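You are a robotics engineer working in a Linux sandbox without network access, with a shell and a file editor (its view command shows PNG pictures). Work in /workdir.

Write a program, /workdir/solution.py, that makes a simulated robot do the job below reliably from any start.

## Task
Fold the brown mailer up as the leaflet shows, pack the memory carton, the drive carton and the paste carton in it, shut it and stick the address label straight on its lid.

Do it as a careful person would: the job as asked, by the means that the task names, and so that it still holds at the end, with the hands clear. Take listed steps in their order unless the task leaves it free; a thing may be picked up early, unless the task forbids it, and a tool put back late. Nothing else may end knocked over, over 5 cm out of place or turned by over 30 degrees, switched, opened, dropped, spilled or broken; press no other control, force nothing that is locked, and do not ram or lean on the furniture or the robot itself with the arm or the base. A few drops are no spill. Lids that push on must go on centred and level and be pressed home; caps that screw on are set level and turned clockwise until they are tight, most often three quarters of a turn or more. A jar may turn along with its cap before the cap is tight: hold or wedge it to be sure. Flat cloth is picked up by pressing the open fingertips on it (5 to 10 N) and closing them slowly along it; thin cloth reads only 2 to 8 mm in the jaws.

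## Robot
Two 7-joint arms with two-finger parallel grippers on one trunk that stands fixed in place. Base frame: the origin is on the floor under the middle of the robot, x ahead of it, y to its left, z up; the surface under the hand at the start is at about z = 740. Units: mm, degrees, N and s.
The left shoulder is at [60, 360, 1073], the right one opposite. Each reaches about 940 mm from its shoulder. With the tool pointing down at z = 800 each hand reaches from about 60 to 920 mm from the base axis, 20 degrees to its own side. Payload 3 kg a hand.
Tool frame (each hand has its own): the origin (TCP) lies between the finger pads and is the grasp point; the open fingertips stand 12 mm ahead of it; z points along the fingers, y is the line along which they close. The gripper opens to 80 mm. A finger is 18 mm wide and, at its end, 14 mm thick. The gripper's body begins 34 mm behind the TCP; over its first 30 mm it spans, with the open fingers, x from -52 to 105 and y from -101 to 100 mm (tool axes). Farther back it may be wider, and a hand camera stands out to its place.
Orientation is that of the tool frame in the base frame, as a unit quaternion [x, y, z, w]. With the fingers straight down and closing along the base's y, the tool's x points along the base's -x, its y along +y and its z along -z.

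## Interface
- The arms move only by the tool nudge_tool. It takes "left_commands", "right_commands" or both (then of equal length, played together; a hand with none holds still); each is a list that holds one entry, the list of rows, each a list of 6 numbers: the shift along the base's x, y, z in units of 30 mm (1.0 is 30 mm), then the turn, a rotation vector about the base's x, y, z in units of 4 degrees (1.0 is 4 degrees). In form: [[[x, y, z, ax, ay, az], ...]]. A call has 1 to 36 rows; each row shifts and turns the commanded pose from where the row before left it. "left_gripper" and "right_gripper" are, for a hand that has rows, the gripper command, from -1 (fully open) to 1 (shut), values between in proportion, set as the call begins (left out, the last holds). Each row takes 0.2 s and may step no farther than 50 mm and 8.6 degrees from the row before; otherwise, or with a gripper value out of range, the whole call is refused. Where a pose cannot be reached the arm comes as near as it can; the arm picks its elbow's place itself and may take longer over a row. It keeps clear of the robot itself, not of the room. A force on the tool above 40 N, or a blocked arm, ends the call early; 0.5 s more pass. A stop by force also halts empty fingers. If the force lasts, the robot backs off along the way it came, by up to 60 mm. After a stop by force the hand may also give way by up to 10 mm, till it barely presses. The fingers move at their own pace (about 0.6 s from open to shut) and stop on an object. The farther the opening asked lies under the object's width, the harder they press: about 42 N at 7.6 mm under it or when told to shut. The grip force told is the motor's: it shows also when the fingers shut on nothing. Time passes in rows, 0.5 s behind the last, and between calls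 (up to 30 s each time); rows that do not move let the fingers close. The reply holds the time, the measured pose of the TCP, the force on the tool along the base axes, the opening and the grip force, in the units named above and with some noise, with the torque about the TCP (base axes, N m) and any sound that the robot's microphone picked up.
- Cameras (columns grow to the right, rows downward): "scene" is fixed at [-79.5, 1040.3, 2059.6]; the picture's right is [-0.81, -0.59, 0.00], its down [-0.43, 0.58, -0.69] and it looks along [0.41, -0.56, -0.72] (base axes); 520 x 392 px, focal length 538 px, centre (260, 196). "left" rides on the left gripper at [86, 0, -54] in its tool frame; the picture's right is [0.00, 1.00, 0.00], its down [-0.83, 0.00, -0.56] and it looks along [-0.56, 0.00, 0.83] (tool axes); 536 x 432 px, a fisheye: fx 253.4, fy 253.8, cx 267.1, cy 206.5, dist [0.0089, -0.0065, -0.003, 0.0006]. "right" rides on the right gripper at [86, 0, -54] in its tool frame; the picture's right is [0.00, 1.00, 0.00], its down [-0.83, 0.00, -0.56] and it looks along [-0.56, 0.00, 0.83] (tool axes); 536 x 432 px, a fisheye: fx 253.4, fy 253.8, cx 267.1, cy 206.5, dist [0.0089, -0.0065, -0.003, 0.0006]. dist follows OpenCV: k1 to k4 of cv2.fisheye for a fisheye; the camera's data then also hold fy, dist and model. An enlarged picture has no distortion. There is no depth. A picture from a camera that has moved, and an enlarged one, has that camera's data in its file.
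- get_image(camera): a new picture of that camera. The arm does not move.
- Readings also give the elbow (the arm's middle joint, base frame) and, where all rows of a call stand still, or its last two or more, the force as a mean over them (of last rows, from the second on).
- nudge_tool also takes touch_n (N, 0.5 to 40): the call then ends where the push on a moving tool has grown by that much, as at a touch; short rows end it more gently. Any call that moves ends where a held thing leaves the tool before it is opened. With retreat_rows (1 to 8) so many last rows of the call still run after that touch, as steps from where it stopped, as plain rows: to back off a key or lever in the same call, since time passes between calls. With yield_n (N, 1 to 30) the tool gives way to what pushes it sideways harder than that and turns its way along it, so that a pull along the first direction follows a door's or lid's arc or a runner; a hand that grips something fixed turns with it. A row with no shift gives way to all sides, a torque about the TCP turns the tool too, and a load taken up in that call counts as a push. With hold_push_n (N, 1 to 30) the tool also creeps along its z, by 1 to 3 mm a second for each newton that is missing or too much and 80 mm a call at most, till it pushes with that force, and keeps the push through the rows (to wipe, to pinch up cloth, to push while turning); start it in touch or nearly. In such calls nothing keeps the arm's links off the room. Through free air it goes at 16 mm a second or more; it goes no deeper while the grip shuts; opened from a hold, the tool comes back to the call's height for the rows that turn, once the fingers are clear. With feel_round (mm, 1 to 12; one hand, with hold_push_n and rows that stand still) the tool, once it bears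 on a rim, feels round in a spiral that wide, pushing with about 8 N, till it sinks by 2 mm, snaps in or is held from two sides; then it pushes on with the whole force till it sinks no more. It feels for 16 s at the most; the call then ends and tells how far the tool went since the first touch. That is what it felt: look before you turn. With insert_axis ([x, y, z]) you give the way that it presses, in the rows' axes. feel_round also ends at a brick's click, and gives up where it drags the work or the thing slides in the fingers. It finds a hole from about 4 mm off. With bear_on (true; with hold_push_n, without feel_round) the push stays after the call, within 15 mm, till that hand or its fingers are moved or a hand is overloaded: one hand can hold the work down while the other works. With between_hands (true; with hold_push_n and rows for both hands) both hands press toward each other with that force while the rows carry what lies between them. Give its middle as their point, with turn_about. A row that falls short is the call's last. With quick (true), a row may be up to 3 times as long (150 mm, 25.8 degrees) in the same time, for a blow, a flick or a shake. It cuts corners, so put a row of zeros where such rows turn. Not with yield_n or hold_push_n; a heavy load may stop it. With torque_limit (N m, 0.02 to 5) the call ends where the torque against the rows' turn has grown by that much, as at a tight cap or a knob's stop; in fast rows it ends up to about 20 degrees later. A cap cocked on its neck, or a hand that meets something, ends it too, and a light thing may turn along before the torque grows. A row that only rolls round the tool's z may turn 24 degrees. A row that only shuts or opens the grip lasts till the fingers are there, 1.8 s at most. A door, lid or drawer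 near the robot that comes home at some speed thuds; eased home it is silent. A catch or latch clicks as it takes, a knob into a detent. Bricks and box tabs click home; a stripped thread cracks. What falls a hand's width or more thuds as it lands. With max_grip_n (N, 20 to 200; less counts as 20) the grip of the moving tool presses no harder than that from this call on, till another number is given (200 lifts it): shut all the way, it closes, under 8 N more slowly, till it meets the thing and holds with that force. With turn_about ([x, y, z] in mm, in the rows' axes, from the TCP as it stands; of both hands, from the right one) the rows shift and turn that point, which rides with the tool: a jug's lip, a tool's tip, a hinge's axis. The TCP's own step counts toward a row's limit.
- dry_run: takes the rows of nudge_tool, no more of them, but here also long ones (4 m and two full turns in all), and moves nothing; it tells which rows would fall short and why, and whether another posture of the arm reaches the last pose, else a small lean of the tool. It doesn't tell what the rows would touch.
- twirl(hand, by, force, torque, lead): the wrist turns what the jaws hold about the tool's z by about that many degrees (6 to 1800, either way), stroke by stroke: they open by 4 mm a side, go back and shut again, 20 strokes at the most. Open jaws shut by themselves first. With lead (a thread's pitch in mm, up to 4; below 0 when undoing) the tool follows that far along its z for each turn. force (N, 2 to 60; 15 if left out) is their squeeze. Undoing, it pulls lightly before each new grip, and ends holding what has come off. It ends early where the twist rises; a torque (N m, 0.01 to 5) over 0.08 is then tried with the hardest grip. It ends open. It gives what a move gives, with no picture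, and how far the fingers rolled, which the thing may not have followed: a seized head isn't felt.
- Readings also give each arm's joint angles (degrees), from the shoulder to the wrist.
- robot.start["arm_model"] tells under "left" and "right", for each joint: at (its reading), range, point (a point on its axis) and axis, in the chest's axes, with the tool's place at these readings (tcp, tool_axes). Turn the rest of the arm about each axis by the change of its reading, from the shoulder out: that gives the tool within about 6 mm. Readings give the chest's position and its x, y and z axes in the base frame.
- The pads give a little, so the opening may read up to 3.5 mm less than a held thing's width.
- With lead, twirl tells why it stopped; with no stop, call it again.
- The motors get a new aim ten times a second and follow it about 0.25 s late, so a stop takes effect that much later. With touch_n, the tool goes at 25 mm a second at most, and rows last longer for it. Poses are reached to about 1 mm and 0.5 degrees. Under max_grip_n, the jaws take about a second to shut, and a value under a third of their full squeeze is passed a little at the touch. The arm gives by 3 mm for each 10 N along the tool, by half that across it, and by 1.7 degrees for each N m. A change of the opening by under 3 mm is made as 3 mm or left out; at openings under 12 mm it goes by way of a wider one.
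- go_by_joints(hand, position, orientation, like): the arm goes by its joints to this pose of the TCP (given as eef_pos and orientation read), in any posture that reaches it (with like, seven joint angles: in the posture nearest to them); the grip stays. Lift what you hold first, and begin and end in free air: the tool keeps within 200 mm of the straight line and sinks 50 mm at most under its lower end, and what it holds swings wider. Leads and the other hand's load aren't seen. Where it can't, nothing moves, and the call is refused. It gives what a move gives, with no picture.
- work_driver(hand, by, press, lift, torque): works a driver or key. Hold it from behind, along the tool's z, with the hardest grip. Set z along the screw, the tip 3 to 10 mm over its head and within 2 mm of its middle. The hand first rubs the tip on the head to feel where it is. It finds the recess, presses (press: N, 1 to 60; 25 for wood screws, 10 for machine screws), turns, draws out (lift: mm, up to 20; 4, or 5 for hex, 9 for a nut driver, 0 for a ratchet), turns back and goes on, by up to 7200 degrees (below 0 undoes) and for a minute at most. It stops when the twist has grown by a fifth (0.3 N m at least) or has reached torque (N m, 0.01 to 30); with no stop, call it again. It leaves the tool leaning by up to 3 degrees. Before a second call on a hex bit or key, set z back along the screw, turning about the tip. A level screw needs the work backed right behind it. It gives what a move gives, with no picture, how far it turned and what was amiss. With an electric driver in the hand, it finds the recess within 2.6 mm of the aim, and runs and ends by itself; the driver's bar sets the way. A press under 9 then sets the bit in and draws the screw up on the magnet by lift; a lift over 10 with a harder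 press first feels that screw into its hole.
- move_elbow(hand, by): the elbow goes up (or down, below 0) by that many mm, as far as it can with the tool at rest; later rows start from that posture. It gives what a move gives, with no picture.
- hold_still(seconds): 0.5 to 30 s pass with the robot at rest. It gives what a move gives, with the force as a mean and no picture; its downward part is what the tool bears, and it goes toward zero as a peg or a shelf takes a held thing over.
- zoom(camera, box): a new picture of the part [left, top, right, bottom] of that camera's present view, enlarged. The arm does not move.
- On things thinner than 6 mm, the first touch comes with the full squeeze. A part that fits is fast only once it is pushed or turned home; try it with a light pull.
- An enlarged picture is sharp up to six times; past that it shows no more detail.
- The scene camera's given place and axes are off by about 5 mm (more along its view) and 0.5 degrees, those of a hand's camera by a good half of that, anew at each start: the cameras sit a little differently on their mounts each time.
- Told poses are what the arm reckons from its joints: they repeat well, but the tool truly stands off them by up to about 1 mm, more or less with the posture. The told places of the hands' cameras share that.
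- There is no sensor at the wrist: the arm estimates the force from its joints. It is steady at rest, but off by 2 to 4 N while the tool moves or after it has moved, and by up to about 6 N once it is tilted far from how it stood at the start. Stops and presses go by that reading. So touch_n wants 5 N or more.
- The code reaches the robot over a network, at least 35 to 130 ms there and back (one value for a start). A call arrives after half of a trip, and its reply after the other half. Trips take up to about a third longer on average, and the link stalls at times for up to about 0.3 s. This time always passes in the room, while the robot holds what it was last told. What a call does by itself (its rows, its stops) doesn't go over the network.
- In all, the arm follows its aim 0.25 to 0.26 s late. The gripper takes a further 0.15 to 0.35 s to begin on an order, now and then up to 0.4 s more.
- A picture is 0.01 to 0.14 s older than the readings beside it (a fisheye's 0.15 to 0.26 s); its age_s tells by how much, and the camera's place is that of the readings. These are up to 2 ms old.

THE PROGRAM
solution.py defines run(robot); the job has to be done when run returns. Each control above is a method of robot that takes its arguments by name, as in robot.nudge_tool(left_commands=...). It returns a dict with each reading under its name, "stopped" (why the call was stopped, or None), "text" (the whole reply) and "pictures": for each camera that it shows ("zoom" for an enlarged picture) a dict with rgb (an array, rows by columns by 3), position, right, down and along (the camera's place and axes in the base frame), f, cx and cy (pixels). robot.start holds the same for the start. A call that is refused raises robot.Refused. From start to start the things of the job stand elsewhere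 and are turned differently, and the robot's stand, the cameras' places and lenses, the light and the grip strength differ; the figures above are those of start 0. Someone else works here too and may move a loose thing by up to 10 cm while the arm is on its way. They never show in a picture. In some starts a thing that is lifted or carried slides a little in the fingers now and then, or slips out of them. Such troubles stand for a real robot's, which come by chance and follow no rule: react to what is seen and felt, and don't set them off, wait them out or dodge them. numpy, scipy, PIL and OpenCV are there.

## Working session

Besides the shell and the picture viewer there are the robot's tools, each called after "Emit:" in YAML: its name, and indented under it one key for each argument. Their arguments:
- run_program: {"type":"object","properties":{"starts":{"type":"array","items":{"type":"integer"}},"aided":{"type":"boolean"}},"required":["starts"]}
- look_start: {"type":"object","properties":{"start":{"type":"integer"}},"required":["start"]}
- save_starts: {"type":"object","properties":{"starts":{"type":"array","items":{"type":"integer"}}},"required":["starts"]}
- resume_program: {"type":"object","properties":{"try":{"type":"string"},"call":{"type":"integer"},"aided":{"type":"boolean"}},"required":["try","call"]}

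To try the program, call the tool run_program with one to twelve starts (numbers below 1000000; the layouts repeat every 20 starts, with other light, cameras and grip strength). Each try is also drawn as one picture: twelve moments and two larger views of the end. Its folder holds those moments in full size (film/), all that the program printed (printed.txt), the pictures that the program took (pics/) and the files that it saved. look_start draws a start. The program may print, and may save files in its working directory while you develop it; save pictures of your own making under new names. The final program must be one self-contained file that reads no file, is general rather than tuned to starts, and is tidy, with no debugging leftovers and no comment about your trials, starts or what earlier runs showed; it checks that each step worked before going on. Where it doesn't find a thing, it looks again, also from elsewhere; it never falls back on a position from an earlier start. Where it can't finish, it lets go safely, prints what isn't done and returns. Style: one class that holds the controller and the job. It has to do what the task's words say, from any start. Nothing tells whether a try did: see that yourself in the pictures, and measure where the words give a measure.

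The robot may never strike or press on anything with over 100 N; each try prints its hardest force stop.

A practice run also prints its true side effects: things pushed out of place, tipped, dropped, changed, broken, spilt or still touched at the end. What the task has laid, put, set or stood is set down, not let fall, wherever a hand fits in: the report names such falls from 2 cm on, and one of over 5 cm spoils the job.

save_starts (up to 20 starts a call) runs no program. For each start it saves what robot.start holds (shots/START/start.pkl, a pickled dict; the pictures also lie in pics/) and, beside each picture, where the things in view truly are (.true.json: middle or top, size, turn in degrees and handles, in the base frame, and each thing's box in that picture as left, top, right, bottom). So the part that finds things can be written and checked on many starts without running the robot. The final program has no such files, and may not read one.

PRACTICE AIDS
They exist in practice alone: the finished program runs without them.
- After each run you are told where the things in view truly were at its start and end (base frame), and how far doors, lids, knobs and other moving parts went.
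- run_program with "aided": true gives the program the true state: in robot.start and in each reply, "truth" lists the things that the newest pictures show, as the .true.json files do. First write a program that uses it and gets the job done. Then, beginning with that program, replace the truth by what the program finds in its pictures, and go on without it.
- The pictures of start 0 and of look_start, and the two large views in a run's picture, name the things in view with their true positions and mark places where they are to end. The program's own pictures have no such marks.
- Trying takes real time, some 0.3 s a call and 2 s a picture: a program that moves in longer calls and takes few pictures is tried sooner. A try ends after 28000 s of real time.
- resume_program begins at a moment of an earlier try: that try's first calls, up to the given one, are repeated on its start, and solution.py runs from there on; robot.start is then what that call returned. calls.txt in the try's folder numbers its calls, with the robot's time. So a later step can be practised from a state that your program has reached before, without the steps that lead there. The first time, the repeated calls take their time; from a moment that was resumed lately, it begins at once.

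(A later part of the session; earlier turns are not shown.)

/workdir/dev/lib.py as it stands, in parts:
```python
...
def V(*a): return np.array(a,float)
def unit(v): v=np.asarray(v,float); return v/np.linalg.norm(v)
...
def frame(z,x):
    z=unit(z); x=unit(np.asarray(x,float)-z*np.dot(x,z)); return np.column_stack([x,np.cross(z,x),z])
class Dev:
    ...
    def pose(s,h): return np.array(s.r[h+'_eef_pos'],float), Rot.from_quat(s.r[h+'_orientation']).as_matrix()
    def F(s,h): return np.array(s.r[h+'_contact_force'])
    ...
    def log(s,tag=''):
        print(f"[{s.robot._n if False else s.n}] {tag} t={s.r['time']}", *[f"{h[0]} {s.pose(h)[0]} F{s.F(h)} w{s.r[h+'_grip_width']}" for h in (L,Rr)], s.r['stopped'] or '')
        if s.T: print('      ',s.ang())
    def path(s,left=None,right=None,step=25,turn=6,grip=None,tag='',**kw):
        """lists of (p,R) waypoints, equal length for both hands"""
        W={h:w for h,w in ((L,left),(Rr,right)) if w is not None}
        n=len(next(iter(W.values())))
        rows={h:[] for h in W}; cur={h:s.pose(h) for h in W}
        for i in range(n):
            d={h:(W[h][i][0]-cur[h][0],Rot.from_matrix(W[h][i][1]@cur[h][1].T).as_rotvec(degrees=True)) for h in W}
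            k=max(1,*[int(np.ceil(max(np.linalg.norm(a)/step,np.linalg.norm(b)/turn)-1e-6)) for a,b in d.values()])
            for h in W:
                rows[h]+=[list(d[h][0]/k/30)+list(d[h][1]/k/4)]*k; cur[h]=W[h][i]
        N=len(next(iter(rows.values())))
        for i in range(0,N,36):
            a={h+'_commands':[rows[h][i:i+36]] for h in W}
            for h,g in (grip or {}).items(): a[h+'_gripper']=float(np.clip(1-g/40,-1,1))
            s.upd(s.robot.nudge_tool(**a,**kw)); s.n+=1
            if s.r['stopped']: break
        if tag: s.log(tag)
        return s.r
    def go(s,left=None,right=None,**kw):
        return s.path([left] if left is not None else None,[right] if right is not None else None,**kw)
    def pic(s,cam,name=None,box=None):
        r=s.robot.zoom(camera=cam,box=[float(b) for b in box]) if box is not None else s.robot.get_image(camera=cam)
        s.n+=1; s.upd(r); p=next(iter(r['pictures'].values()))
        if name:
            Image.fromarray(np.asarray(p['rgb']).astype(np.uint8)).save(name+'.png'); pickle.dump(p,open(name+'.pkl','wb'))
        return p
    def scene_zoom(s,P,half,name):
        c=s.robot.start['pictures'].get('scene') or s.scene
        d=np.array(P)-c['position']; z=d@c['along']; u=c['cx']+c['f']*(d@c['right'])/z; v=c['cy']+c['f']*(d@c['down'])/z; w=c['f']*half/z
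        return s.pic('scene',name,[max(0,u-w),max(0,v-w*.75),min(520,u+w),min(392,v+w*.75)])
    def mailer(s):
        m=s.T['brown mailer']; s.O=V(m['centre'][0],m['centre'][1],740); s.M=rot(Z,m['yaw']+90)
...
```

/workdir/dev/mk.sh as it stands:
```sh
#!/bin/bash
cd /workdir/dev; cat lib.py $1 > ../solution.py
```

Emit:
run_program:
  starts: [5]
  aided: true

```text
start 5: the program ran to its end; ended at 15 s after 23 calls; force stops 0; side effects: none; picture: runs/003_start5/film.png
truly, at the start (base frame, mm): brown mailer middle [457.0, 1.0, 741.0], turned -67.0 degrees; memory carton middle [296.0, -202.0, 748.0], turned -76.0 degrees; brown mailer inside top [461.0, 3.0, 743.0], turned -67.0 degrees; drive carton middle [434.0, -274.0, 748.0], turned 169.0 degrees; paste carton middle [679.0, -125.0, 748.0], turned -44.0 degrees; address label middle [501.0, 359.0, 815.0], turned -75.0 degrees; leaflet middle [859.0, 75.0, 873.0], turned -96.0 degrees; brown mailer tuck flap middle [701.0, 105.0, 741.0], turned to -0.0 degrees (shut 90.0, open 0.0); brown mailer left lid wing middle [578.0, 174.0, 741.0], turned to 0.0 degrees (shut 90.0, open 0.0); brown mailer lid middle [622.0, 71.0, 741.0], turned to -0.0 degrees (shut 90.0, open 0.0); brown mailer right inner wall middle [538.0, -189.0, 741.0], turned to 0.0 degrees (shut 90.0, open 0.0); brown mailer left back ear middle [492.0, 146.0, 741.0], turned to 0.0 degrees (shut 90.0, open 0.0); brown mailer back wall middle [540.0, 36.0, 741.0], turned to -0.0 degrees (shut 90.0, open 0.0); brown mailer right wall top middle [524.0, -155.0, 741.0], turned to 0.0 degrees (shut 90.0, open 0.0); brown mailer right lid wing middle [666.0, -32.0, 741.0], turned to 0.0 degrees (shut 90.0, open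 0.0); label feeder middle [541.0, 370.0, 777.0], turned -75.0 degrees
truly, at the end (base frame, mm): brown mailer middle [457.0, 1.0, 741.0], turned -67.0 degrees; memory carton middle [296.0, -202.0, 748.0], turned -76.0 degrees; brown mailer inside top [461.0, 3.0, 743.0], turned -67.0 degrees; drive carton middle [434.0, -274.0, 748.0], turned 169.0 degrees; paste carton middle [679.0, -125.0, 748.0], turned -44.0 degrees; address label middle [501.0, 359.0, 815.0], turned -75.0 degrees; brown mailer back wall middle [540.0, 36.0, 741.0], turned to -0.0 degrees (shut 90.0, open 0.0); brown mailer left back ear middle [492.0, 146.0, 741.0], turned to 0.0 degrees (shut 90.0, open 0.0); brown mailer left outer wall middle [405.0, 123.0, 741.0], turned to -0.0 degrees (shut 90.0, open 0.0); brown mailer lid middle [622.0, 71.0, 741.0], turned to -0.0 degrees (shut 90.0, open 0.0); brown mailer left lid wing middle [578.0, 174.0, 741.0], turned to 0.0 degrees (shut 90.0, open 0.0); brown mailer right back ear middle [586.0, -75.0, 741.0], turned to 0.0 degrees (shut 90.0, open 0.0); brown mailer front wall middle [374.0, -34.0, 741.0], turned to 0.0 degrees (shut 90.0, open 0.0); label feeder middle [541.0, 370.0, 777.0], turned -75.0 degrees; brown mailer left wall top middle [390.0, 157.0, 741.0], turned to 0.0 degrees (shut 90.0, open 0.0); brown mailer right outer wall middle [509.0, -121.0, 741.0], turned to -0.0 degrees (shut 90.0, open 0.0)
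truly, parts that move: brown mailer tuck flap turns from 90 (shut) to 0 (open) degrees: -0 at the start, -0 to -0 on the way, -0 at the end; brown mailer left lid wing turns from 90 (shut) to 0 (open) degrees: 0 at the start, 0 to 0 on the way, 0 at the end; brown mailer lid turns from 90 (shut) to 0 (open) degrees: -0 at the start, -0 to -0 on the way, -0 at the end; brown mailer right inner wall turns from 90 (shut) to 0 (open) degrees: 0 at the start, 0 to 0 on the way, 0 at the end; brown mailer left back ear turns from 90 (shut) to 0 (open) degrees: 0 at the start, 0 to 0 on the way, 0 at the end; brown mailer back wall turns from 90 (shut) to 0 (open) degrees: -0 at the start, -0 to -0 on the way, -0 at the end; brown mailer right wall top turns from 90 (shut) to 0 (open) degrees: 0 at the start, 0 to 0 on the way, 0 at the end; brown mailer right lid wing turns from 90 (shut) to 0 (open) degrees: 0 at the start, 0 to 0 on the way, 0 at the end
<class 'list'>
[1] look t=2.0 l [ 581.1   35.8 1048.3] F[2.3 1.1 0.1] w79.9 r [ 516.4 -278.5 1075.5] F[-0.8 -1.1 -0.1] w79.9 
       BW=-0 LBE=0 LLW=0 L=-0 RBE=0 RIW=0 RLW=0 ROW=-0 TF=-0 | M [457.0, 1.0, 741.0] -67.0 t0
time: 2.0
left_eef_pos: [581.1, 35.8, 1048.3]
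left_orientation: [0.001, 0.956, 0.001, -0.292]
left_contact_force: [2.3, 1.1, 0.1]
left_wrist_torque: [-0.04, 0.21, 0.03]
left_grip_width: 79.9
left_finger_force: 0.1
left_joint angles: [18.3, 34.9, 11.8, 71.3, 9.7, 104.3, 29.7]
left_elbow: [288.9, 266.0, 1285.8]
right_eef_pos: [516.4, -278.5, 1075.5]
right_orientation: [-0.001, 1.0, 0.0, 0.0]
right_contact_force: [-0.8, -1.1, -0.1]
right_wrist_torque: [0.14, -0.12, 0.02]
right_grip_width: 79.9
right_finger_force: 0.0
right_joint angles: [5.2, -14.5, 4.7, 133.9, 1.4, 60.5, 9.0]
right_elbow: [60.0, -353.0, 1400.0]
left joints allow a turn about the tool's z of: [270.0, -90.0]
chest position: [-0.1, -0.0, 1073.0]
chest axes: [[1.0, -0.0001, 0.0], [0.0001, 1.0, 0.0001], [0.0, -0.0001, 1.0]]
['brown mailer', 'memory carton', 'inside', 'drive carton', 'paste carton', 'address label', 'back wall', 'lid', 'right lid wing', 'right back ear', 'tuck flap', 'left lid wing', 'left back ear', 'right inner wall', 'right outer wall', 'leaflet']
['brown mailer', 'memory carton', 'inside', 'drive carton', 'paste carton', 'address label', 'back wall', 'lid', 'right lid wing', 'right back ear', 'tuck flap', 'left lid wing', 'left back ear', 'right inner wall', 'right outer wall', 'leaflet']
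[8] leaf t=6.1 l [640.1  99.6 999.9] F[-0.2 -0.6  0.1] w79.9 r [ 516.4 -278.4 1075.6] F[-2.  -0.8  0.7] w79.9 
       BW=-0 LBE=0 LLW=0 LOW=-0 L=-0 RBE=0 RIW=0 RLW=0 TF=-0 | M [457.0, 1.0, 741.0] -67.0 t0
[15] fing t=11.2 l [ 500.5  250.3 1000.1] F[ 0.5 -0.9  0.4] w79.9 r [499.9  50.1 949.7] F[-0.4 -0.8  1.3] w79.9 
       BW=-0 FW=0 LBE=0 LLW=0 LOW=-0 LWT=0 L=-0 RBE=0 ROW=-0 | M [457.0, 1.0, 741.0] -67.0 t0
[18] fing t=13.1 l [500.3 249.5 999.9] F[ 0.4 -0.3  1. ] w0.0 r [499.9  49.9 949.5] F[-0.1 -0.5  0.3] w0.0 
       BW=-0 FW=0 LBE=0 LLW=0 LOW=-0 LWT=0 L=-0 RBE=0 ROW=-0 | M [457.0, 1.0, 741.0] -67.0 t0
```

```bash
cd /workdir; cat > dev/mont.py <<'E'
import sys,glob,os
from PIL import Image, ImageDraw
# mont.py rundir cols scale names...
d=sys.argv[1]
if d=='last': d=sorted(glob.glob('/workdir/runs/*'))[-1]
elif not os.path.isdir(d): d=glob.glob(f'/workdir/runs/{d}*')[0]
cols=int(sys.argv[2]); sc=float(sys.argv[3])
fs=[]
for n in sys.argv[4:]: fs+=sorted(glob.glob(f'{d}/{n}.png'))
ims=[Image.open(f).convert('RGB') for f in fs]
w=int(max(i.size[0] for i in ims)*sc); h=int(max(i.size[1] for i in ims)*sc)
M=Image.new('RGB',(w*cols,h*((len(ims)+cols-1)//cols)))
for k,i in enumerate(ims):
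    i=i.resize((int(i.size[0]*sc),int(i.size[1]*sc)),Image.LANCZOS); ImageDraw.Draw(i).text((3,3),os.path.basename(fs[k])[:-4],fill=(255,255,0))
    M.paste(i,((k%cols)*w,(k//cols)*h))
M.save('/tmp/z.png'); print(d,len(ims))
E
cat runs/003*/printed.txt; python3 dev/mont.py last 3 1 'leaf*' 'g?'
```

```text
<class 'list'>
[1] look t=2.0 l [ 581.1   35.8 1048.3] F[2.3 1.1 0.1] w79.9 r [ 516.4 -278.5 1075.5] F[-0.8 -1.1 -0.1] w79.9 
       BW=-0 LBE=0 LLW=0 L=-0 RBE=0 RIW=0 RLW=0 ROW=-0 TF=-0 | M [457.0, 1.0, 741.0] -67.0 t0
time: 2.0
left_eef_pos: [581.1, 35.8, 1048.3]
left_orientation: [0.001, 0.956, 0.001, -0.292]
left_contact_force: [2.3, 1.1, 0.1]
left_wrist_torque: [-0.04, 0.21, 0.03]
left_grip_width: 79.9
left_finger_force: 0.1
left_joint angles: [18.3, 34.9, 11.8, 71.3, 9.7, 104.3, 29.7]
left_elbow: [288.9, 266.0, 1285.8]
right_eef_pos: [516.4, -278.5, 1075.5]
right_orientation: [-0.001, 1.0, 0.0, 0.0]
right_contact_force: [-0.8, -1.1, -0.1]
right_wrist_torque: [0.14, -0.12, 0.02]
right_grip_width: 79.9
right_finger_force: 0.0
right_joint angles: [5.2, -14.5, 4.7, 133.9, 1.4, 60.5, 9.0]
right_elbow: [60.0, -353.0, 1400.0]
left joints allow a turn about the tool's z of: [270.0, -90.0]
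chest position: [-0.1, -0.0, 1073.0]
chest axes: [[1.0, -0.0001, 0.0], [0.0001, 1.0, 0.0001], [0.0, -0.0001, 1.0]]
['brown mailer', 'memory carton', 'inside', 'drive carton', 'paste carton', 'address label', 'back wall', 'lid', 'right lid wing', 'right back ear', 'tuck flap', 'left lid wing', 'left back ear', 'right inner wall', 'right outer wall', 'leaflet']
['brown mailer', 'memory carton', 'inside', 'drive carton', 'paste carton', 'address label', 'back wall', 'lid', 'right lid wing', 'right back ear', 'tuck flap', 'left lid wing', 'left back ear', 'right inner wall', 'right outer wall', 'leaflet']
[8] leaf t=6.1 l [640.1  99.6 999.9] F[-0.2 -0.6  0.1] w79.9 r [ 516.4 -278.4 1075.6] F[-2.  -0.8  0.7] w79.9 
       BW=-0 LBE=0 LLW=0 LOW=-0 L=-0 RBE=0 RIW=0 RLW=0 TF=-0 | M [457.0, 1.0, 741.0] -67.0 t0
[15] fing t=11.2 l [ 500.5  250.3 1000.1] F[ 0.5 -0.9  0.4] w79.9 r [499.9  50.1 949.7] F[-0.4 -0.8  1.3] w79.9 
       BW=-0 FW=0 LBE=0 LLW=0 LOW=-0 LWT=0 L=-0 RBE=0 ROW=-0 | M [457.0, 1.0, 741.0] -67.0 t0
[18] fing t=13.1 l [500.3 249.5 999.9] F[ 0.4 -0.3  1. ] w0.0 r [499.9  49.9 949.5] F[-0.1 -0.5  0.3] w0.0 
       BW=-0 FW=0 LBE=0 LLW=0 LOW=-0 LWT=0 L=-0 RBE=0 ROW=-0 | M [457.0, 1.0, 741.0] -67.0 t0
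/workdir/runs/003_start5 12
```

View /tmp/z.png

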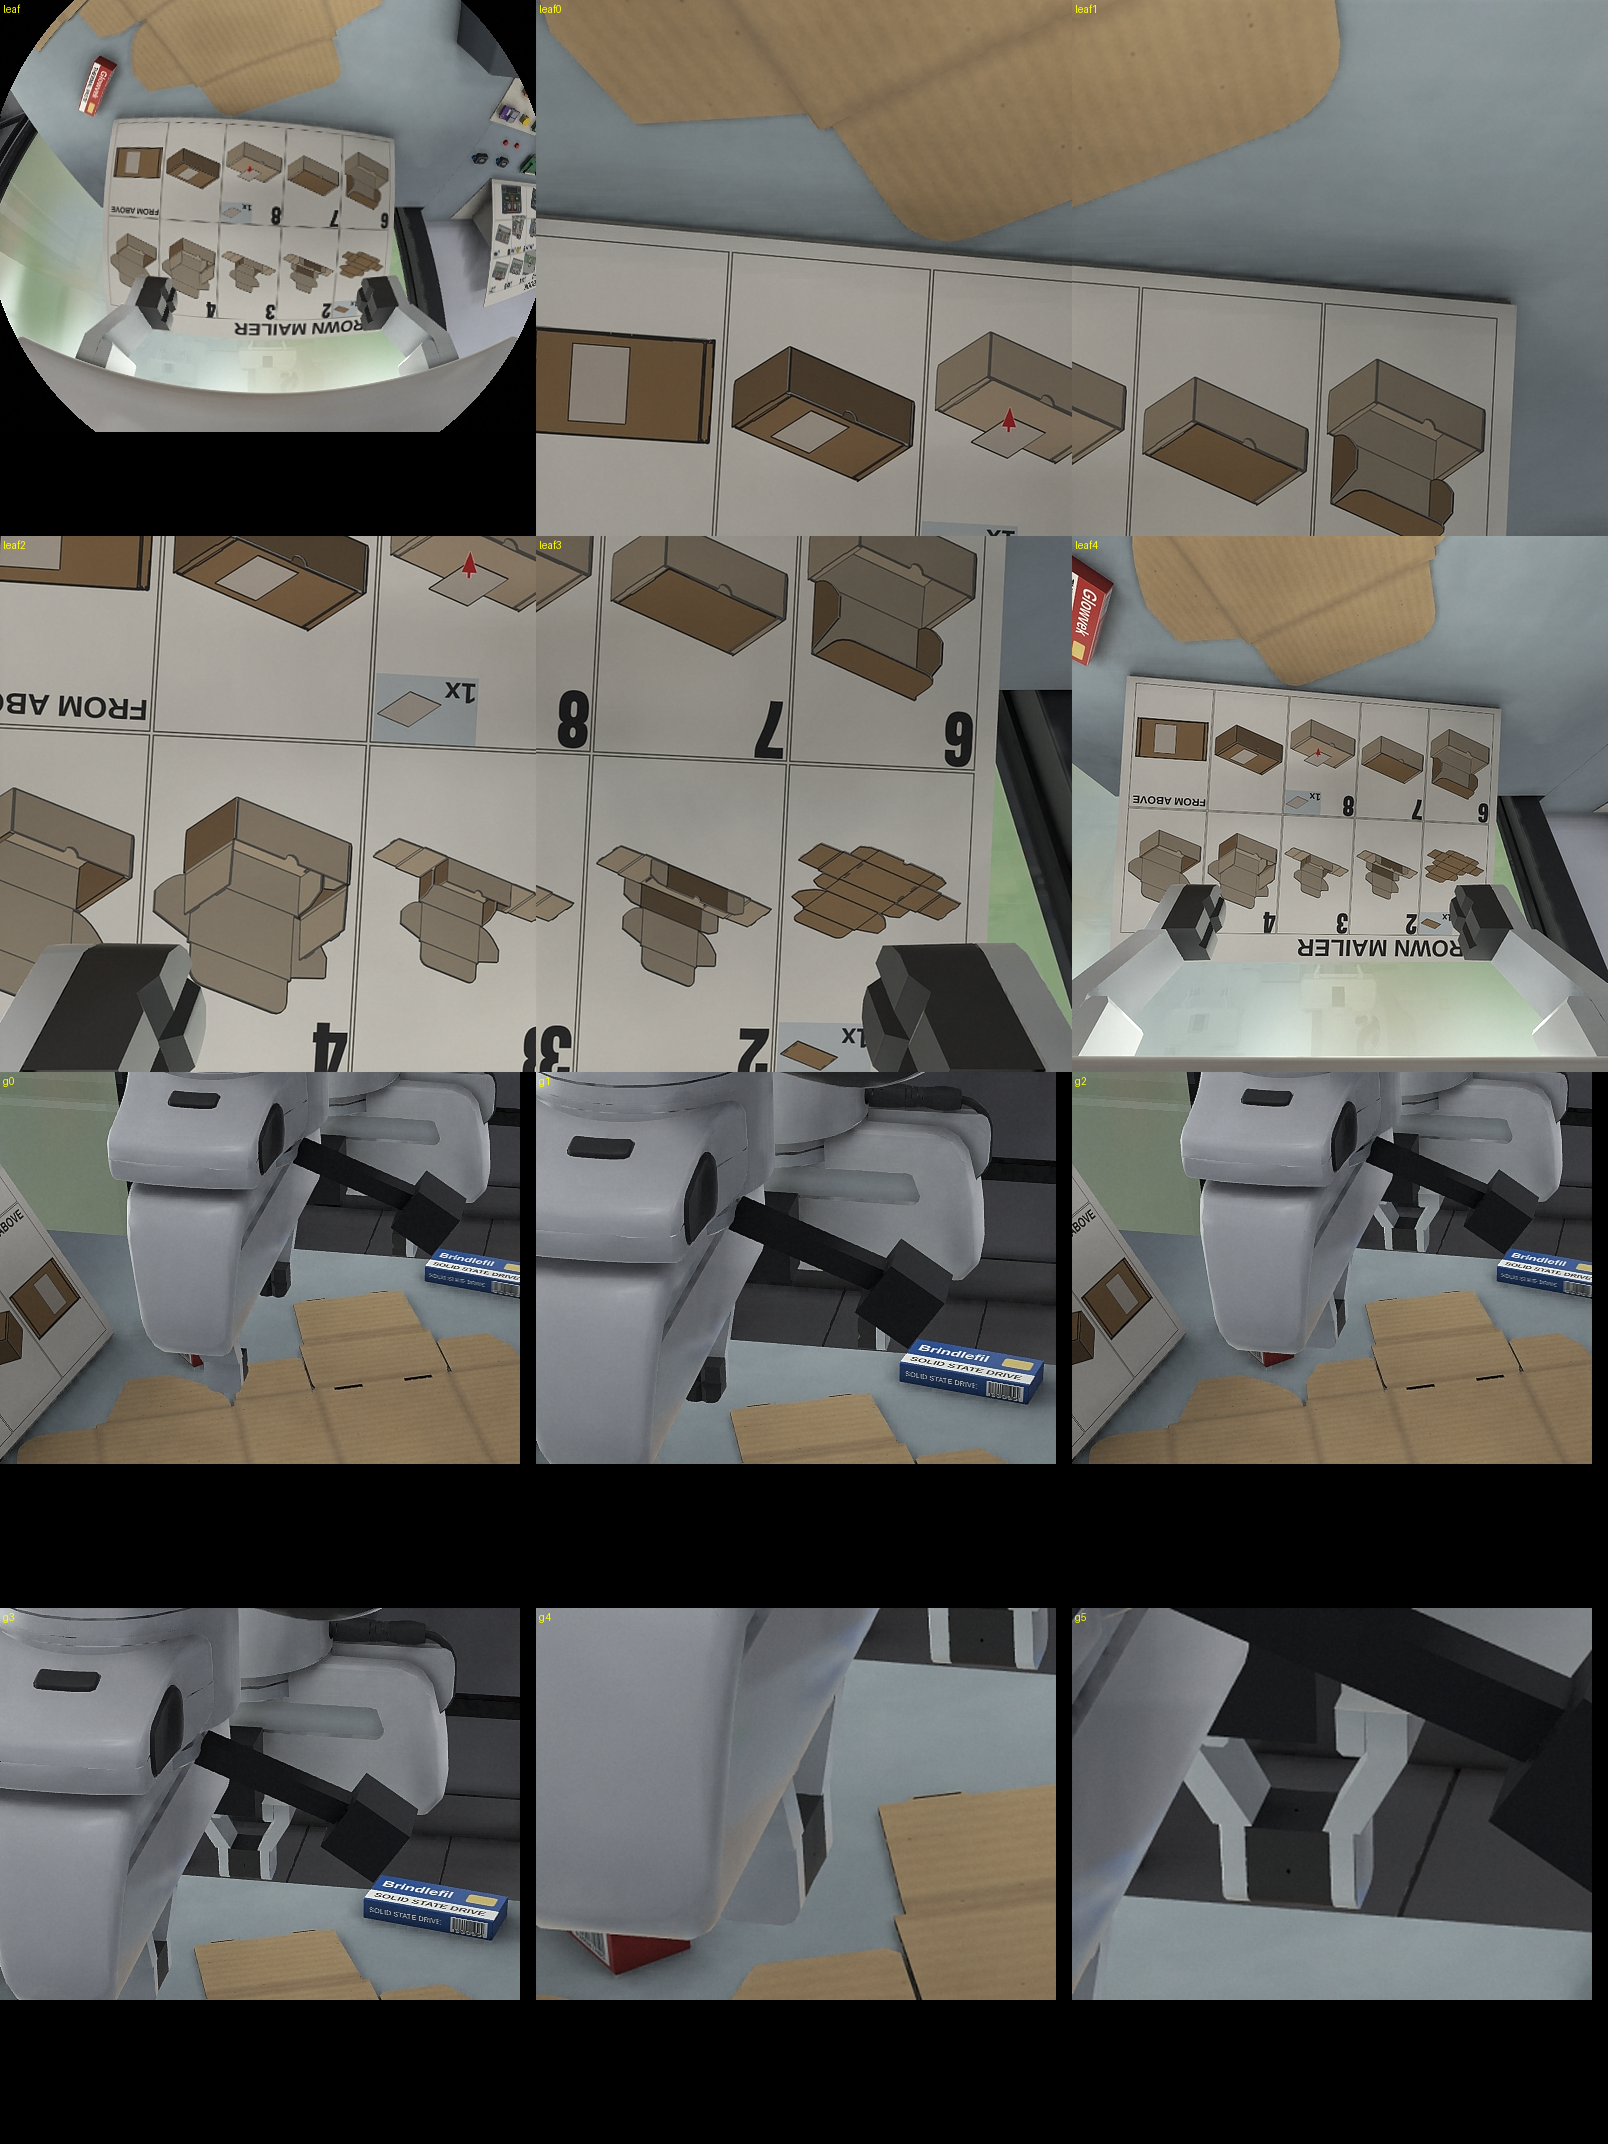

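```bash
cd /workdir; cat > dev/vis.py <<'E'
import numpy as np, pickle, cv2
from PIL import Image
def project(p,P):
    d=np.asarray(P,float)-np.array(p['position']); x=d@np.array(p['right']); y=d@np.array(p['down']); z=d@np.array(p['along'])
    if p.get('model')=='fisheye':
        r=np.hypot(x,y)+1e-9; t=np.arctan2(r,z); k=p['dist']; t2=t*t
        td=t*(1+t2*(k[0]+t2*(k[1]+t2*(k[2]+t2*k[3]))))
        return p['cx']+p['f']*td*x/r, p['cy']+p['fy']*td*y/r
    return p['cx']+p['f']*x/z, p['cy']+p.get('fy',p['f'])*y/z
def ortho(p,O,A,B,ra,rb,res):
    a=np.arange(ra[0],ra[1],res); b=np.arange(rb[0],rb[1],res)
    P=O+a[None,:,None]*A+b[:,None,None]*B
    u,v=project(p,P)
    return cv2.remap(np.asarray(p['rgb']).astype(np.uint8),(u-.5).astype(np.float32),(v-.5).astype(np.float32),cv2.INTER_LINEAR)
E
cd dev; python3 - <<'E'
from vis import *
d='/workdir/runs/003_start5/'
a=np.radians(23); U=np.array([np.cos(a),np.sin(a),0]); W=np.array([-np.sin(a),np.cos(a),0]); O=np.array([457,1,743.])
out=None
for n in ['top4','top0','top1','top2','top3']:
    p=pickle.load(open(d+n+'.pkl','rb'))
    im=ortho(p,O,-W,-U,(-260,260),(-310,140),0.4)
    if out is None: out=im
    else:
        m=cv2.erode((im.sum(2)>0).astype(np.uint8),np.ones((5,5)))>0; out[m]=im[m]
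for v in range(-250,251,50):
    x=int((v+260)/.4); cv2.line(out,(x,0),(x,12),(255,255,0)); cv2.putText(out,str(-v),(x,25),0,.4,(255,255,0))
for u in range(-300,140,50):
    y=int((u+310)/.4); cv2.line(out,(0,y),(12,y),(255,255,0)); cv2.putText(out,str(-u),(14,y),0,.4,(255,255,0))
Image.fromarray(out).save('/tmp/z.png'); Image.fromarray(out).save('/workdir/dev/blank_ortho.png')
im=Image.open(d+'leaf4.png').crop((55,170,150,240)).rotate(180).resize((950,700),Image.LANCZOS); im.save('/tmp/z2.png')
E
```

```text
(no output)
```

View /tmp/z.png

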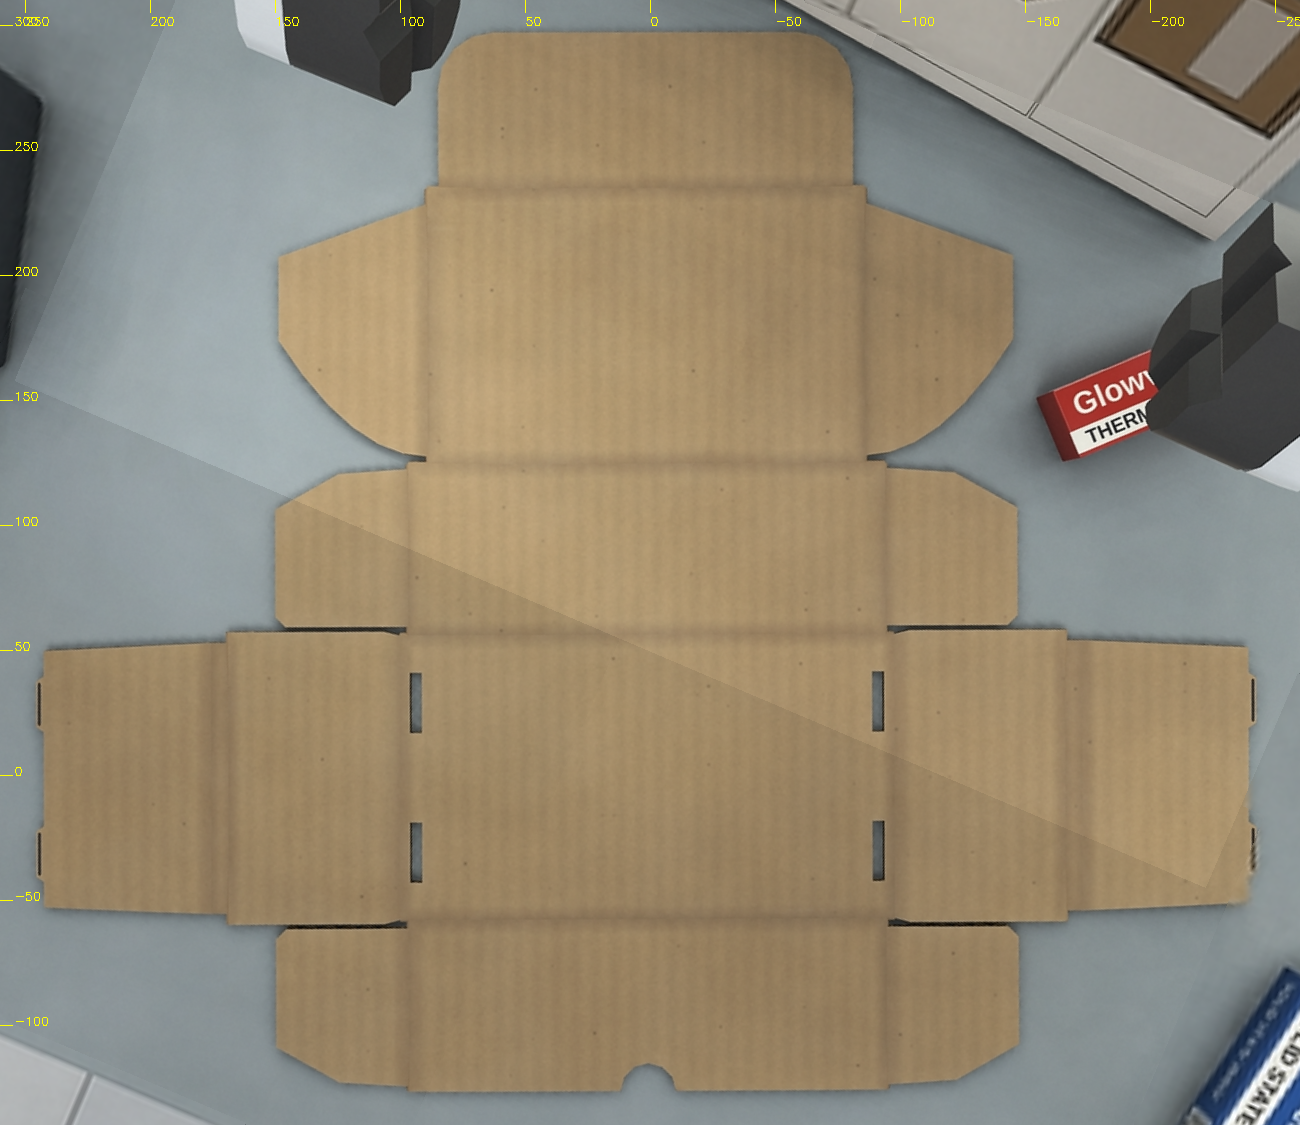

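View /tmp/z2.png

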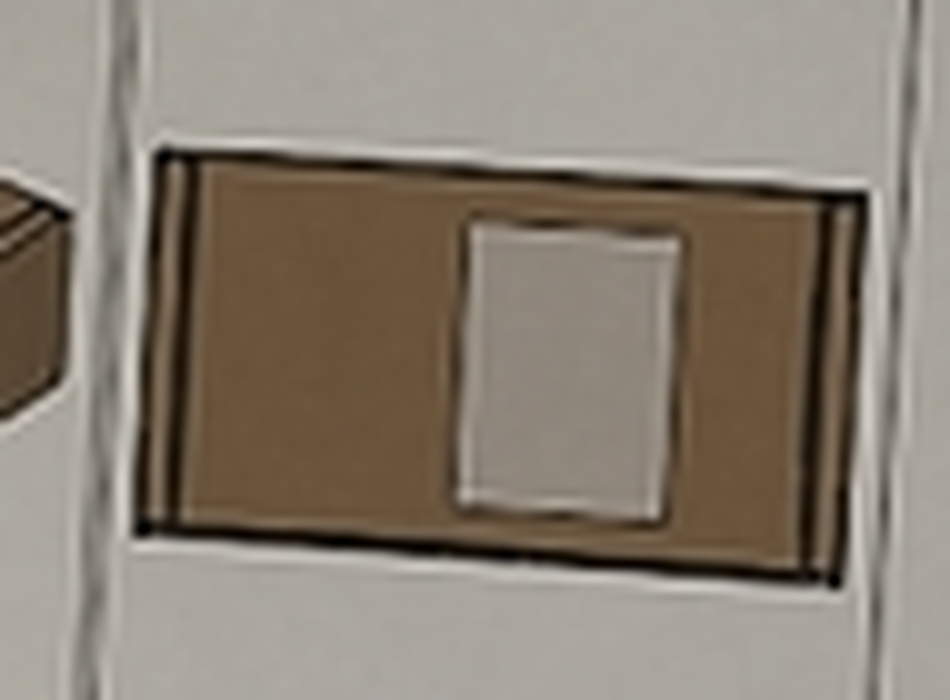

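```bash
cd /workdir/dev; cat >> lib.py <<'E'
    def tool(s,xdir,tilt=0,zdir=None):
        """tool pointing down, camera side toward xdir (mailer frame); tilt leans the hand toward the camera side"""
        x=s.M@V(*xdir); x=unit(x); z=-Z*np.cos(np.radians(tilt))-x*np.sin(np.radians(tilt))
        return frame(z,x)
    def shift(s,h,d,**kw):
        p,R=s.pose(h); return s.go(**{h:(p+np.asarray(d,float),R)},**kw)
    def loc(s,h): return s.M.T@(s.pose(h)[0]-s.O)
E
cat > e2.py <<'E'
def run(robot):
    d=Dev(robot); d.mailer()
    RL=d.tool((0,1,0)); RR=d.tool((0,-1,0),20)
    d.go(left=(d.P(0,260,100),RL),right=(d.P(0,-60,100),RR),grip={L:0,Rr:0},tag='above')
    d.go(left=(d.P(0,260,20),RL),right=(d.P(0,-60,24),RR),tag='near')
    d.shift(Rr,(0,0,-15),touch_n=10,step=2,tag='hold')
    d.shift(L,(0,0,-15),touch_n=5,step=1,tag='touch')
    print(d.loc(L),d.loc(Rr))
    d.robot.hold_still(seconds=.5)
    z=d.loc(L)[2]+1.5
    d.go(left=(d.P(0,260,z),RL),tag='clear')
    d.go(left=(d.P(0,244,z),RL),step=1,touch_n=6,tag='edge'); print(d.loc(L))
    d.scene_zoom(d.P(0,230,10),60,'a0')
    v0=d.loc(L)[1]-9; r=v0-98
    for k,a in enumerate([3,6,12,20]):
        t=np.radians(a)
        d.go(left=(d.P(0,98+r*np.cos(t)+9-1,z+r*np.sin(t)),RL),step=2,tag=f'a{a}')
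        d.scene_zoom(d.P(0,200,10),100,f'a{k+1}')
    d.pic(L,'b')
E
./mk.sh e2.py
```

```text
(no output)
```

Emit:
run_program:
  starts: [14]
  aided: true

```text
start 14: the program ran to its end; ended at 24 s after 17 calls; force stops 0; side effects: parcel is still touched; picture: runs/004_start14/film.png
truly, at the start (base frame, mm): brown mailer middle [451.0, 35.0, 741.0], turned -82.0 degrees; memory carton middle [798.0, -246.0, 748.0], turned 85.0 degrees; brown mailer inside top [455.0, 36.0, 743.0], turned -82.0 degrees; drive carton middle [484.0, -247.0, 748.0], turned 158.0 degrees; paste carton middle [646.0, -228.0, 748.0], turned -40.0 degrees; address label middle [600.0, 312.0, 815.0], turned -72.0 degrees; brown mailer right inner wall middle [481.0, -169.0, 741.0], turned to 0.0 degrees (shut 90.0, open 0.0); brown mailer left lid wing middle [613.0, 172.0, 741.0], turned to 0.0 degrees (shut 90.0, open 0.0); brown mailer left back ear middle [522.0, 167.0, 741.0], turned to 0.0 degrees (shut 90.0, open 0.0); label feeder middle [639.0, 325.0, 777.0], turned -72.0 degrees; brown mailer right wall top middle [475.0, -133.0, 741.0], turned to 0.0 degrees (shut 90.0, open 0.0); brown mailer lid middle [629.0, 61.0, 741.0], turned to -0.0 degrees (shut 90.0, open 0.0); brown mailer back wall middle [541.0, 48.0, 741.0], turned to -0.0 degrees (shut 90.0, open 0.0); brown mailer tuck flap middle [713.0, 73.0, 741.0], turned to -0.0 degrees (shut 90.0, open 0.0); brown mailer right outer wall middle [470.0, -96.0, 741.0], turned to -0.0 degrees (shut 90.0, open 0.0); brown mailer left outer wall middle [432.0, 166.0, 741.0], turned to -0.0 degrees (shut 90.0, open 0.0)
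truly, at the end (base frame, mm): brown mailer middle [453.0, 32.0, 741.0], turned -81.0 degrees; brown mailer inside top [457.0, 32.0, 743.0], turned -81.0 degrees; address label middle [600.0, 312.0, 815.0], turned -72.0 degrees; brown mailer left inner wall middle [422.0, 236.0, 742.0], turned to -0.0 degrees (shut 90.0, open 0.0); brown mailer right outer wall middle [472.0, -99.0, 742.0], turned to 0.0 degrees (shut 90.0, open 0.0); brown mailer left wall top middle [427.0, 200.0, 742.0], turned to -0.0 degrees (shut 90.0, open 0.0); brown mailer front wall middle [363.0, 18.0, 741.0], turned to -0.0 degrees (shut 90.0, open 0.0); brown mailer right front ear middle [382.0, -100.0, 742.0], turned to 0.0 degrees (shut 90.0, open 0.0); brown mailer back wall middle [542.0, 45.0, 741.0], turned to -0.0 degrees (shut 90.0, open 0.0); brown mailer right back ear middle [559.0, -74.0, 742.0], turned to 0.0 degrees (shut 90.0, open 0.0); brown mailer right wall top middle [478.0, -136.0, 742.0], turned to -0.0 degrees (shut 90.0, open 0.0); brown mailer left outer wall middle [433.0, 163.0, 742.0], turned to 0.0 degrees (shut 90.0, open 0.0); brown mailer right inner wall middle [484.0, -173.0, 742.0], turned to -0.0 degrees (shut 90.0, open 0.0); brown mailer left back ear middle [523.0, 164.0, 742.0], turned to 0.0 degrees (shut 90.0, open 0.0); brown mailer left front ear middle [347.0, 137.0, 741.0], turned to 0.0 degrees (shut 90.0, open 0.0); brown mailer right lid wing middle [647.0, -53.0, 742.0], turned to 0.0 degrees (shut 90.0, open 0.0)
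truly, parts that move: brown mailer right inner wall turns from 90 (shut) to 0 (open) degrees: 0 at the start, 0 to 0 on the way, -0 at the end; brown mailer left lid wing turns from 90 (shut) to 0 (open) degrees: 0 at the start, 0 to 0 on the way, 0 at the end; brown mailer left back ear turns from 90 (shut) to 0 (open) degrees: 0 at the start, 0 to 0 on the way, 0 at the end; brown mailer right wall top turns from 90 (shut) to 0 (open) degrees: 0 at the start, 0 to 0 on the way, -0 at the end; brown mailer lid turns from 90 (shut) to 0 (open) degrees: -0 at the start, -0 to -0 on the way, -0 at the end; brown mailer back wall turns from 90 (shut) to 0 (open) degrees: -0 at the start, -0 to -0 on the way, -0 at the end; brown mailer tuck flap turns from 90 (shut) to 0 (open) degrees: -0 at the start, -0 to -0 on the way, -0 at the end; brown mailer right outer wall turns from 90 (shut) to 0 (open) degrees: -0 at the start, -0 to -0 on the way, 0 at the end
[1] above t=4.0 l [414.  292.6 839.5] F[-2.   0.9  1.1] w0.0 r [458.6 -24.8 840.3] F[-0.6  0.7 -0.4] w0.0 
       BW=-0 FW=-0 LIW=0 LOW=-0 LWT=0 RBE=0 RFE=-0 RIW=0 ROW=-0 RWT=0 | M [451.0, 35.0, 741.0] -82.0 t0
[2] near t=5.3 l [414.3 292.3 760.1] F[0.4 0.9 1.3] w0.0 r [459.4 -25.3 764.5] F[-1.1 -0.3  0.2] w0.0 
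       BW=-0 FW=-0 LIW=0 LOW=-0 LWT=0 RBE=0 RFE=-0 RIW=0 ROW=-0 RWT=0 | M [451.0, 35.0, 741.0] -82.0 t0
[3] hold t=7.2 l [414.4 292.4 760.2] F[-0.6  1.3  0.1] w0.0 r [459.6 -25.1 758. ] F[-1.  -0.7  0.9] w0.0 stopped in row 7 (right hand): the force on the tool changed by as much as was asked; the commanded pose now lies on the row's line, as far along as the tool got
       BW=0 FW=0 LIW=-0 LOW=0 LWT=-0 RBE=0 RFE=0 RIW=-0 ROW=0 RWT=-0 | M [451.0, 35.0, 741.0] -82.0 t0
[4] touch t=9.9 l [414.6 292.5 752. ] F[-0.7 -0.3  0.3] w0.0 r [459.6 -24.9 758. ] F[-1.4 -0.3  0.6] w0.0 stopped in row 10 (left hand): the force on the tool changed by as much as was asked; the commanded pose now lies on the row's line, as far along as the tool got
       BW=-0 FW=0 LIW=-0 LOW=0 LWT=-0 RBE=0 RFE=0 RIW=-0 ROW=0 RWT=-0 | M [451.0, 35.0, 741.0] -82.0 t0
[ -0.2 260.1  12. ] [  0.2 -60.5  18. ]
[5] clear t=11.7 l [414.6 292.6 753.9] F[ 0.  -0.1  0.3] w0.0 r [459.6 -25.  758. ] F[-1.1 -0.4  0.2] w0.0 
       BW=0 FW=0 LIW=-0 LOW=0 LWT=-0 RBE=0 RFE=0 RIW=-0 ROW=0 RWT=-0 | M [451.0, 35.0, 741.0] -82.0 t0
[6] edge t=15.7 l [416.1 276.9 753.7] F[ 1.8 -0.6  0.7] w0.0 r [459.6 -25.  758. ] F[-1.  -0.5  0.1] w0.0 
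       BW=-0 FW=0 LIW=-0 LOW=0 LWT=-0 RBE=0 RFE=0 RIW=-0 ROW=0 RWT=-0 | M [452.0, 31.0, 742.0] -81.0 t0
[ -0.9 244.4  13.7]
[8] a3 t=17.2 l [417.4 276.3 760.6] F[ 2.   2.4 -0.6] w0.0 r [459.6 -25.  758. ] F[-1.4 -0.2  0.4] w0.0 
       BW=0 FW=0 LIW=-0 LOW=0 LWT=-0 RBE=0 RFE=0 RIW=-0 ROW=0 RWT=-0 | M [452.0, 31.0, 741.0] -81.0 t0
[10] a6 t=18.8 l [417.7 274.8 767.3] F[-0.8  2.8 -1.3] w0.0 r [459.6 -25.  758. ] F[-1.  -0.6  0.4] w0.0 
       BW=-0 FW=0 LIW=-0 LOW=0 LWT=-0 RBE=0 RFE=0 RIW=-0 ROW=0 RWT=-0 | M [453.0, 32.0, 741.0] -81.0 t0
[12] a12 t=21.2 l [417.7 273.  782.4] F[-0.2  0.2  0.2] w0.0 r [459.6 -25.  758. ] F[-1.2 -0.6  0.6] w0.0 
       BW=-0 FW=-0 LIW=-0 LOW=0 LWT=-0 RBE=0 RFE=0 RIW=-0 ROW=0 RWT=-0 | M [453.0, 32.0, 741.0] -81.0 t0
[14] a20 t=24.0 l [418.4 268.1 800.1] F[-0.2  0.4  0.5] w0.0 r [459.6 -25.  758. ] F[-1.4 -0.3  0.9] w0.0 
       BW=-0 FW=-0 LIW=-0 LOW=0 LWT=-0 RBE=0 RFE=0 RIW=-0 ROW=0 RWT=-0 | M [453.0, 32.0, 741.0] -81.0 t0
```

```bash
cd /workdir; python3 dev/mont.py last 3 1 'a?' b
```

```text
/workdir/runs/004_start14 6
```

View /tmp/z.png

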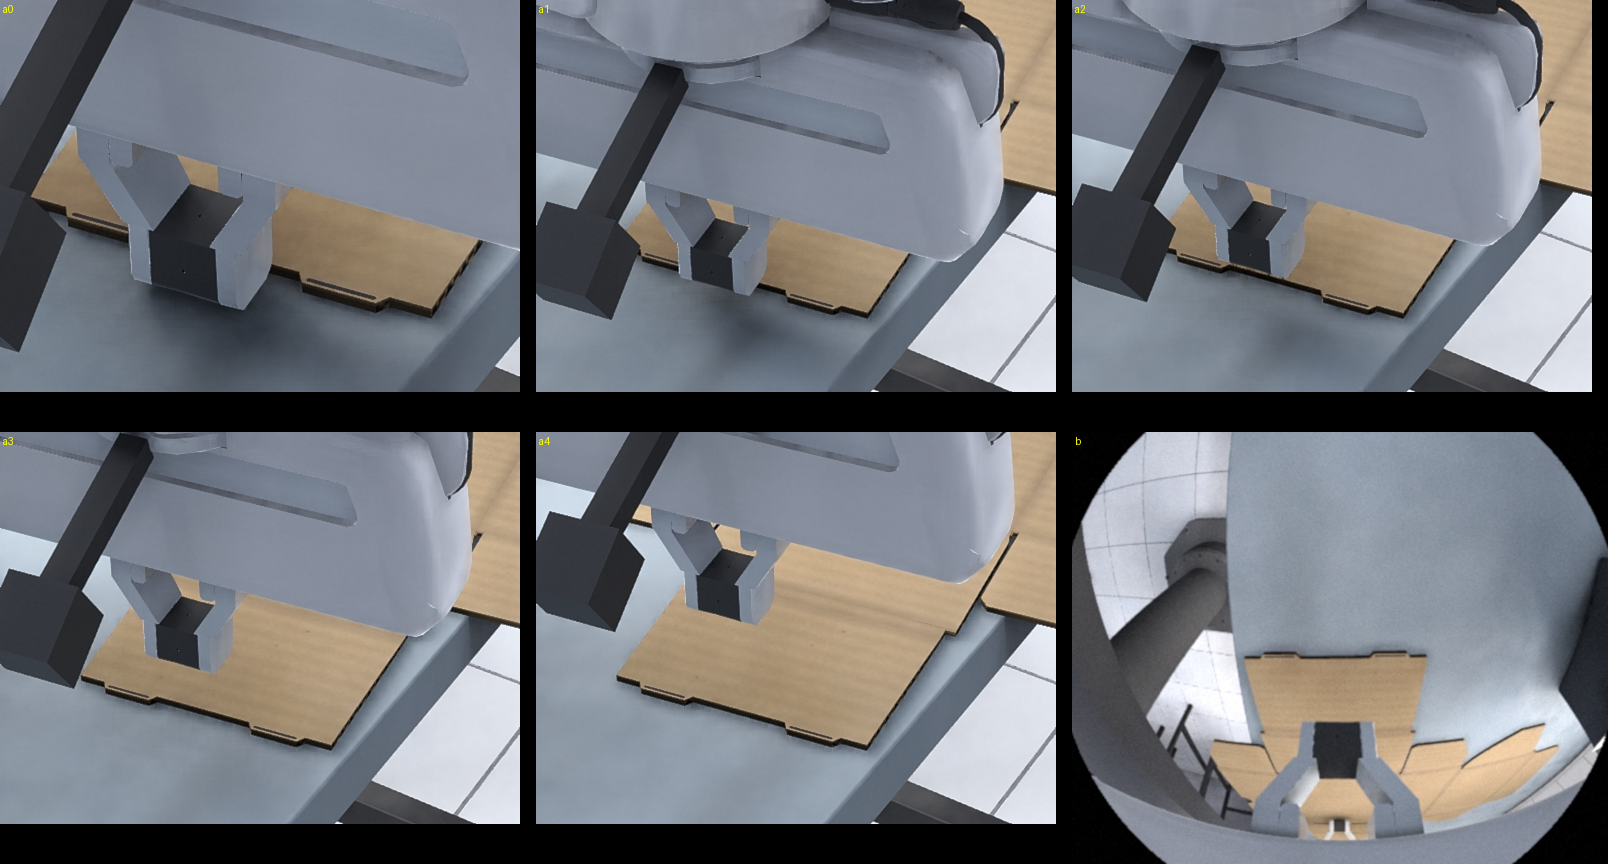

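```bash
cd /workdir/dev; python3 - <<'E'
s=open('lib.py').read()
s=s.replace("cur={h:s.pose(h) for h in W}","cur={h:s.cmd[h] for h in W}")
s=s.replace("""            if s.r['stopped']: break
""","""            if s.r['stopped']: break
        for h in W: s.cmd[h]=s.pose(h) if s.r['stopped'] else cur[h]
""")
s=s.replace("p,R=s.pose(h); return s.go","p,R=s.cmd[h]; return s.go")
s=s.replace("""*[f"{h[0]} {s.pose(h)[0]} F{s.F(h)} w{s.r[h+'_grip_width']}" for h in (L,Rr)], s.r['stopped'] or '')""","""*[f"{h[0]} {s.loc(h)} F{s.M.T@s.F(h)} w{s.r[h+'_grip_width']}" for h in (L,Rr)], (s.r['stopped'] or '')[:70], s.extra())""")
s+='''    def extra(s):
        keep=[l for l in s.r['text'].split('\\n') if not any(l.startswith(k) for k in ('time','left_','right_','chest','left joints','right joints'))]
        return ' / '.join(keep)[:200] if not s.r['stopped'] else ' / '.join(keep[1:])[:200]
'''
open('lib.py','w').write(s)
E
cat > e2.py <<'E'
def run(robot):
    d=Dev(robot); d.mailer()
    RL=d.tool((0,1,0)); RR=d.tool((0,-1,0),20)
    d.go(left=(d.P(0,260,100),RL),right=(d.P(0,-60,100),RR),grip={L:0,Rr:0},step=45,turn=8)
    d.go(left=(d.P(0,260,17),RL),right=(d.P(0,-60,22),RR),tag='near')
    d.go(left=(d.P(0,260,12.7),RL),right=(d.P(0,-60,12),RR),step=3,tag='hold')
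    d.go(left=(d.P(0,246,12.7),RL),step=2,tag='edge')
    r=240.5-98; z=12.7
    for k,a in enumerate([3,6,12,20]):
        t=np.radians(a)
        d.go(left=(d.P(0,98+r*np.cos(t)+9-4,z+r*np.sin(t)),RL),step=3,tag=f'a{a}')
    d.scene_zoom(d.P(0,200,10),100,f'a{k+1}')
E
./mk.sh e2.py
```

```text
(no output)
```

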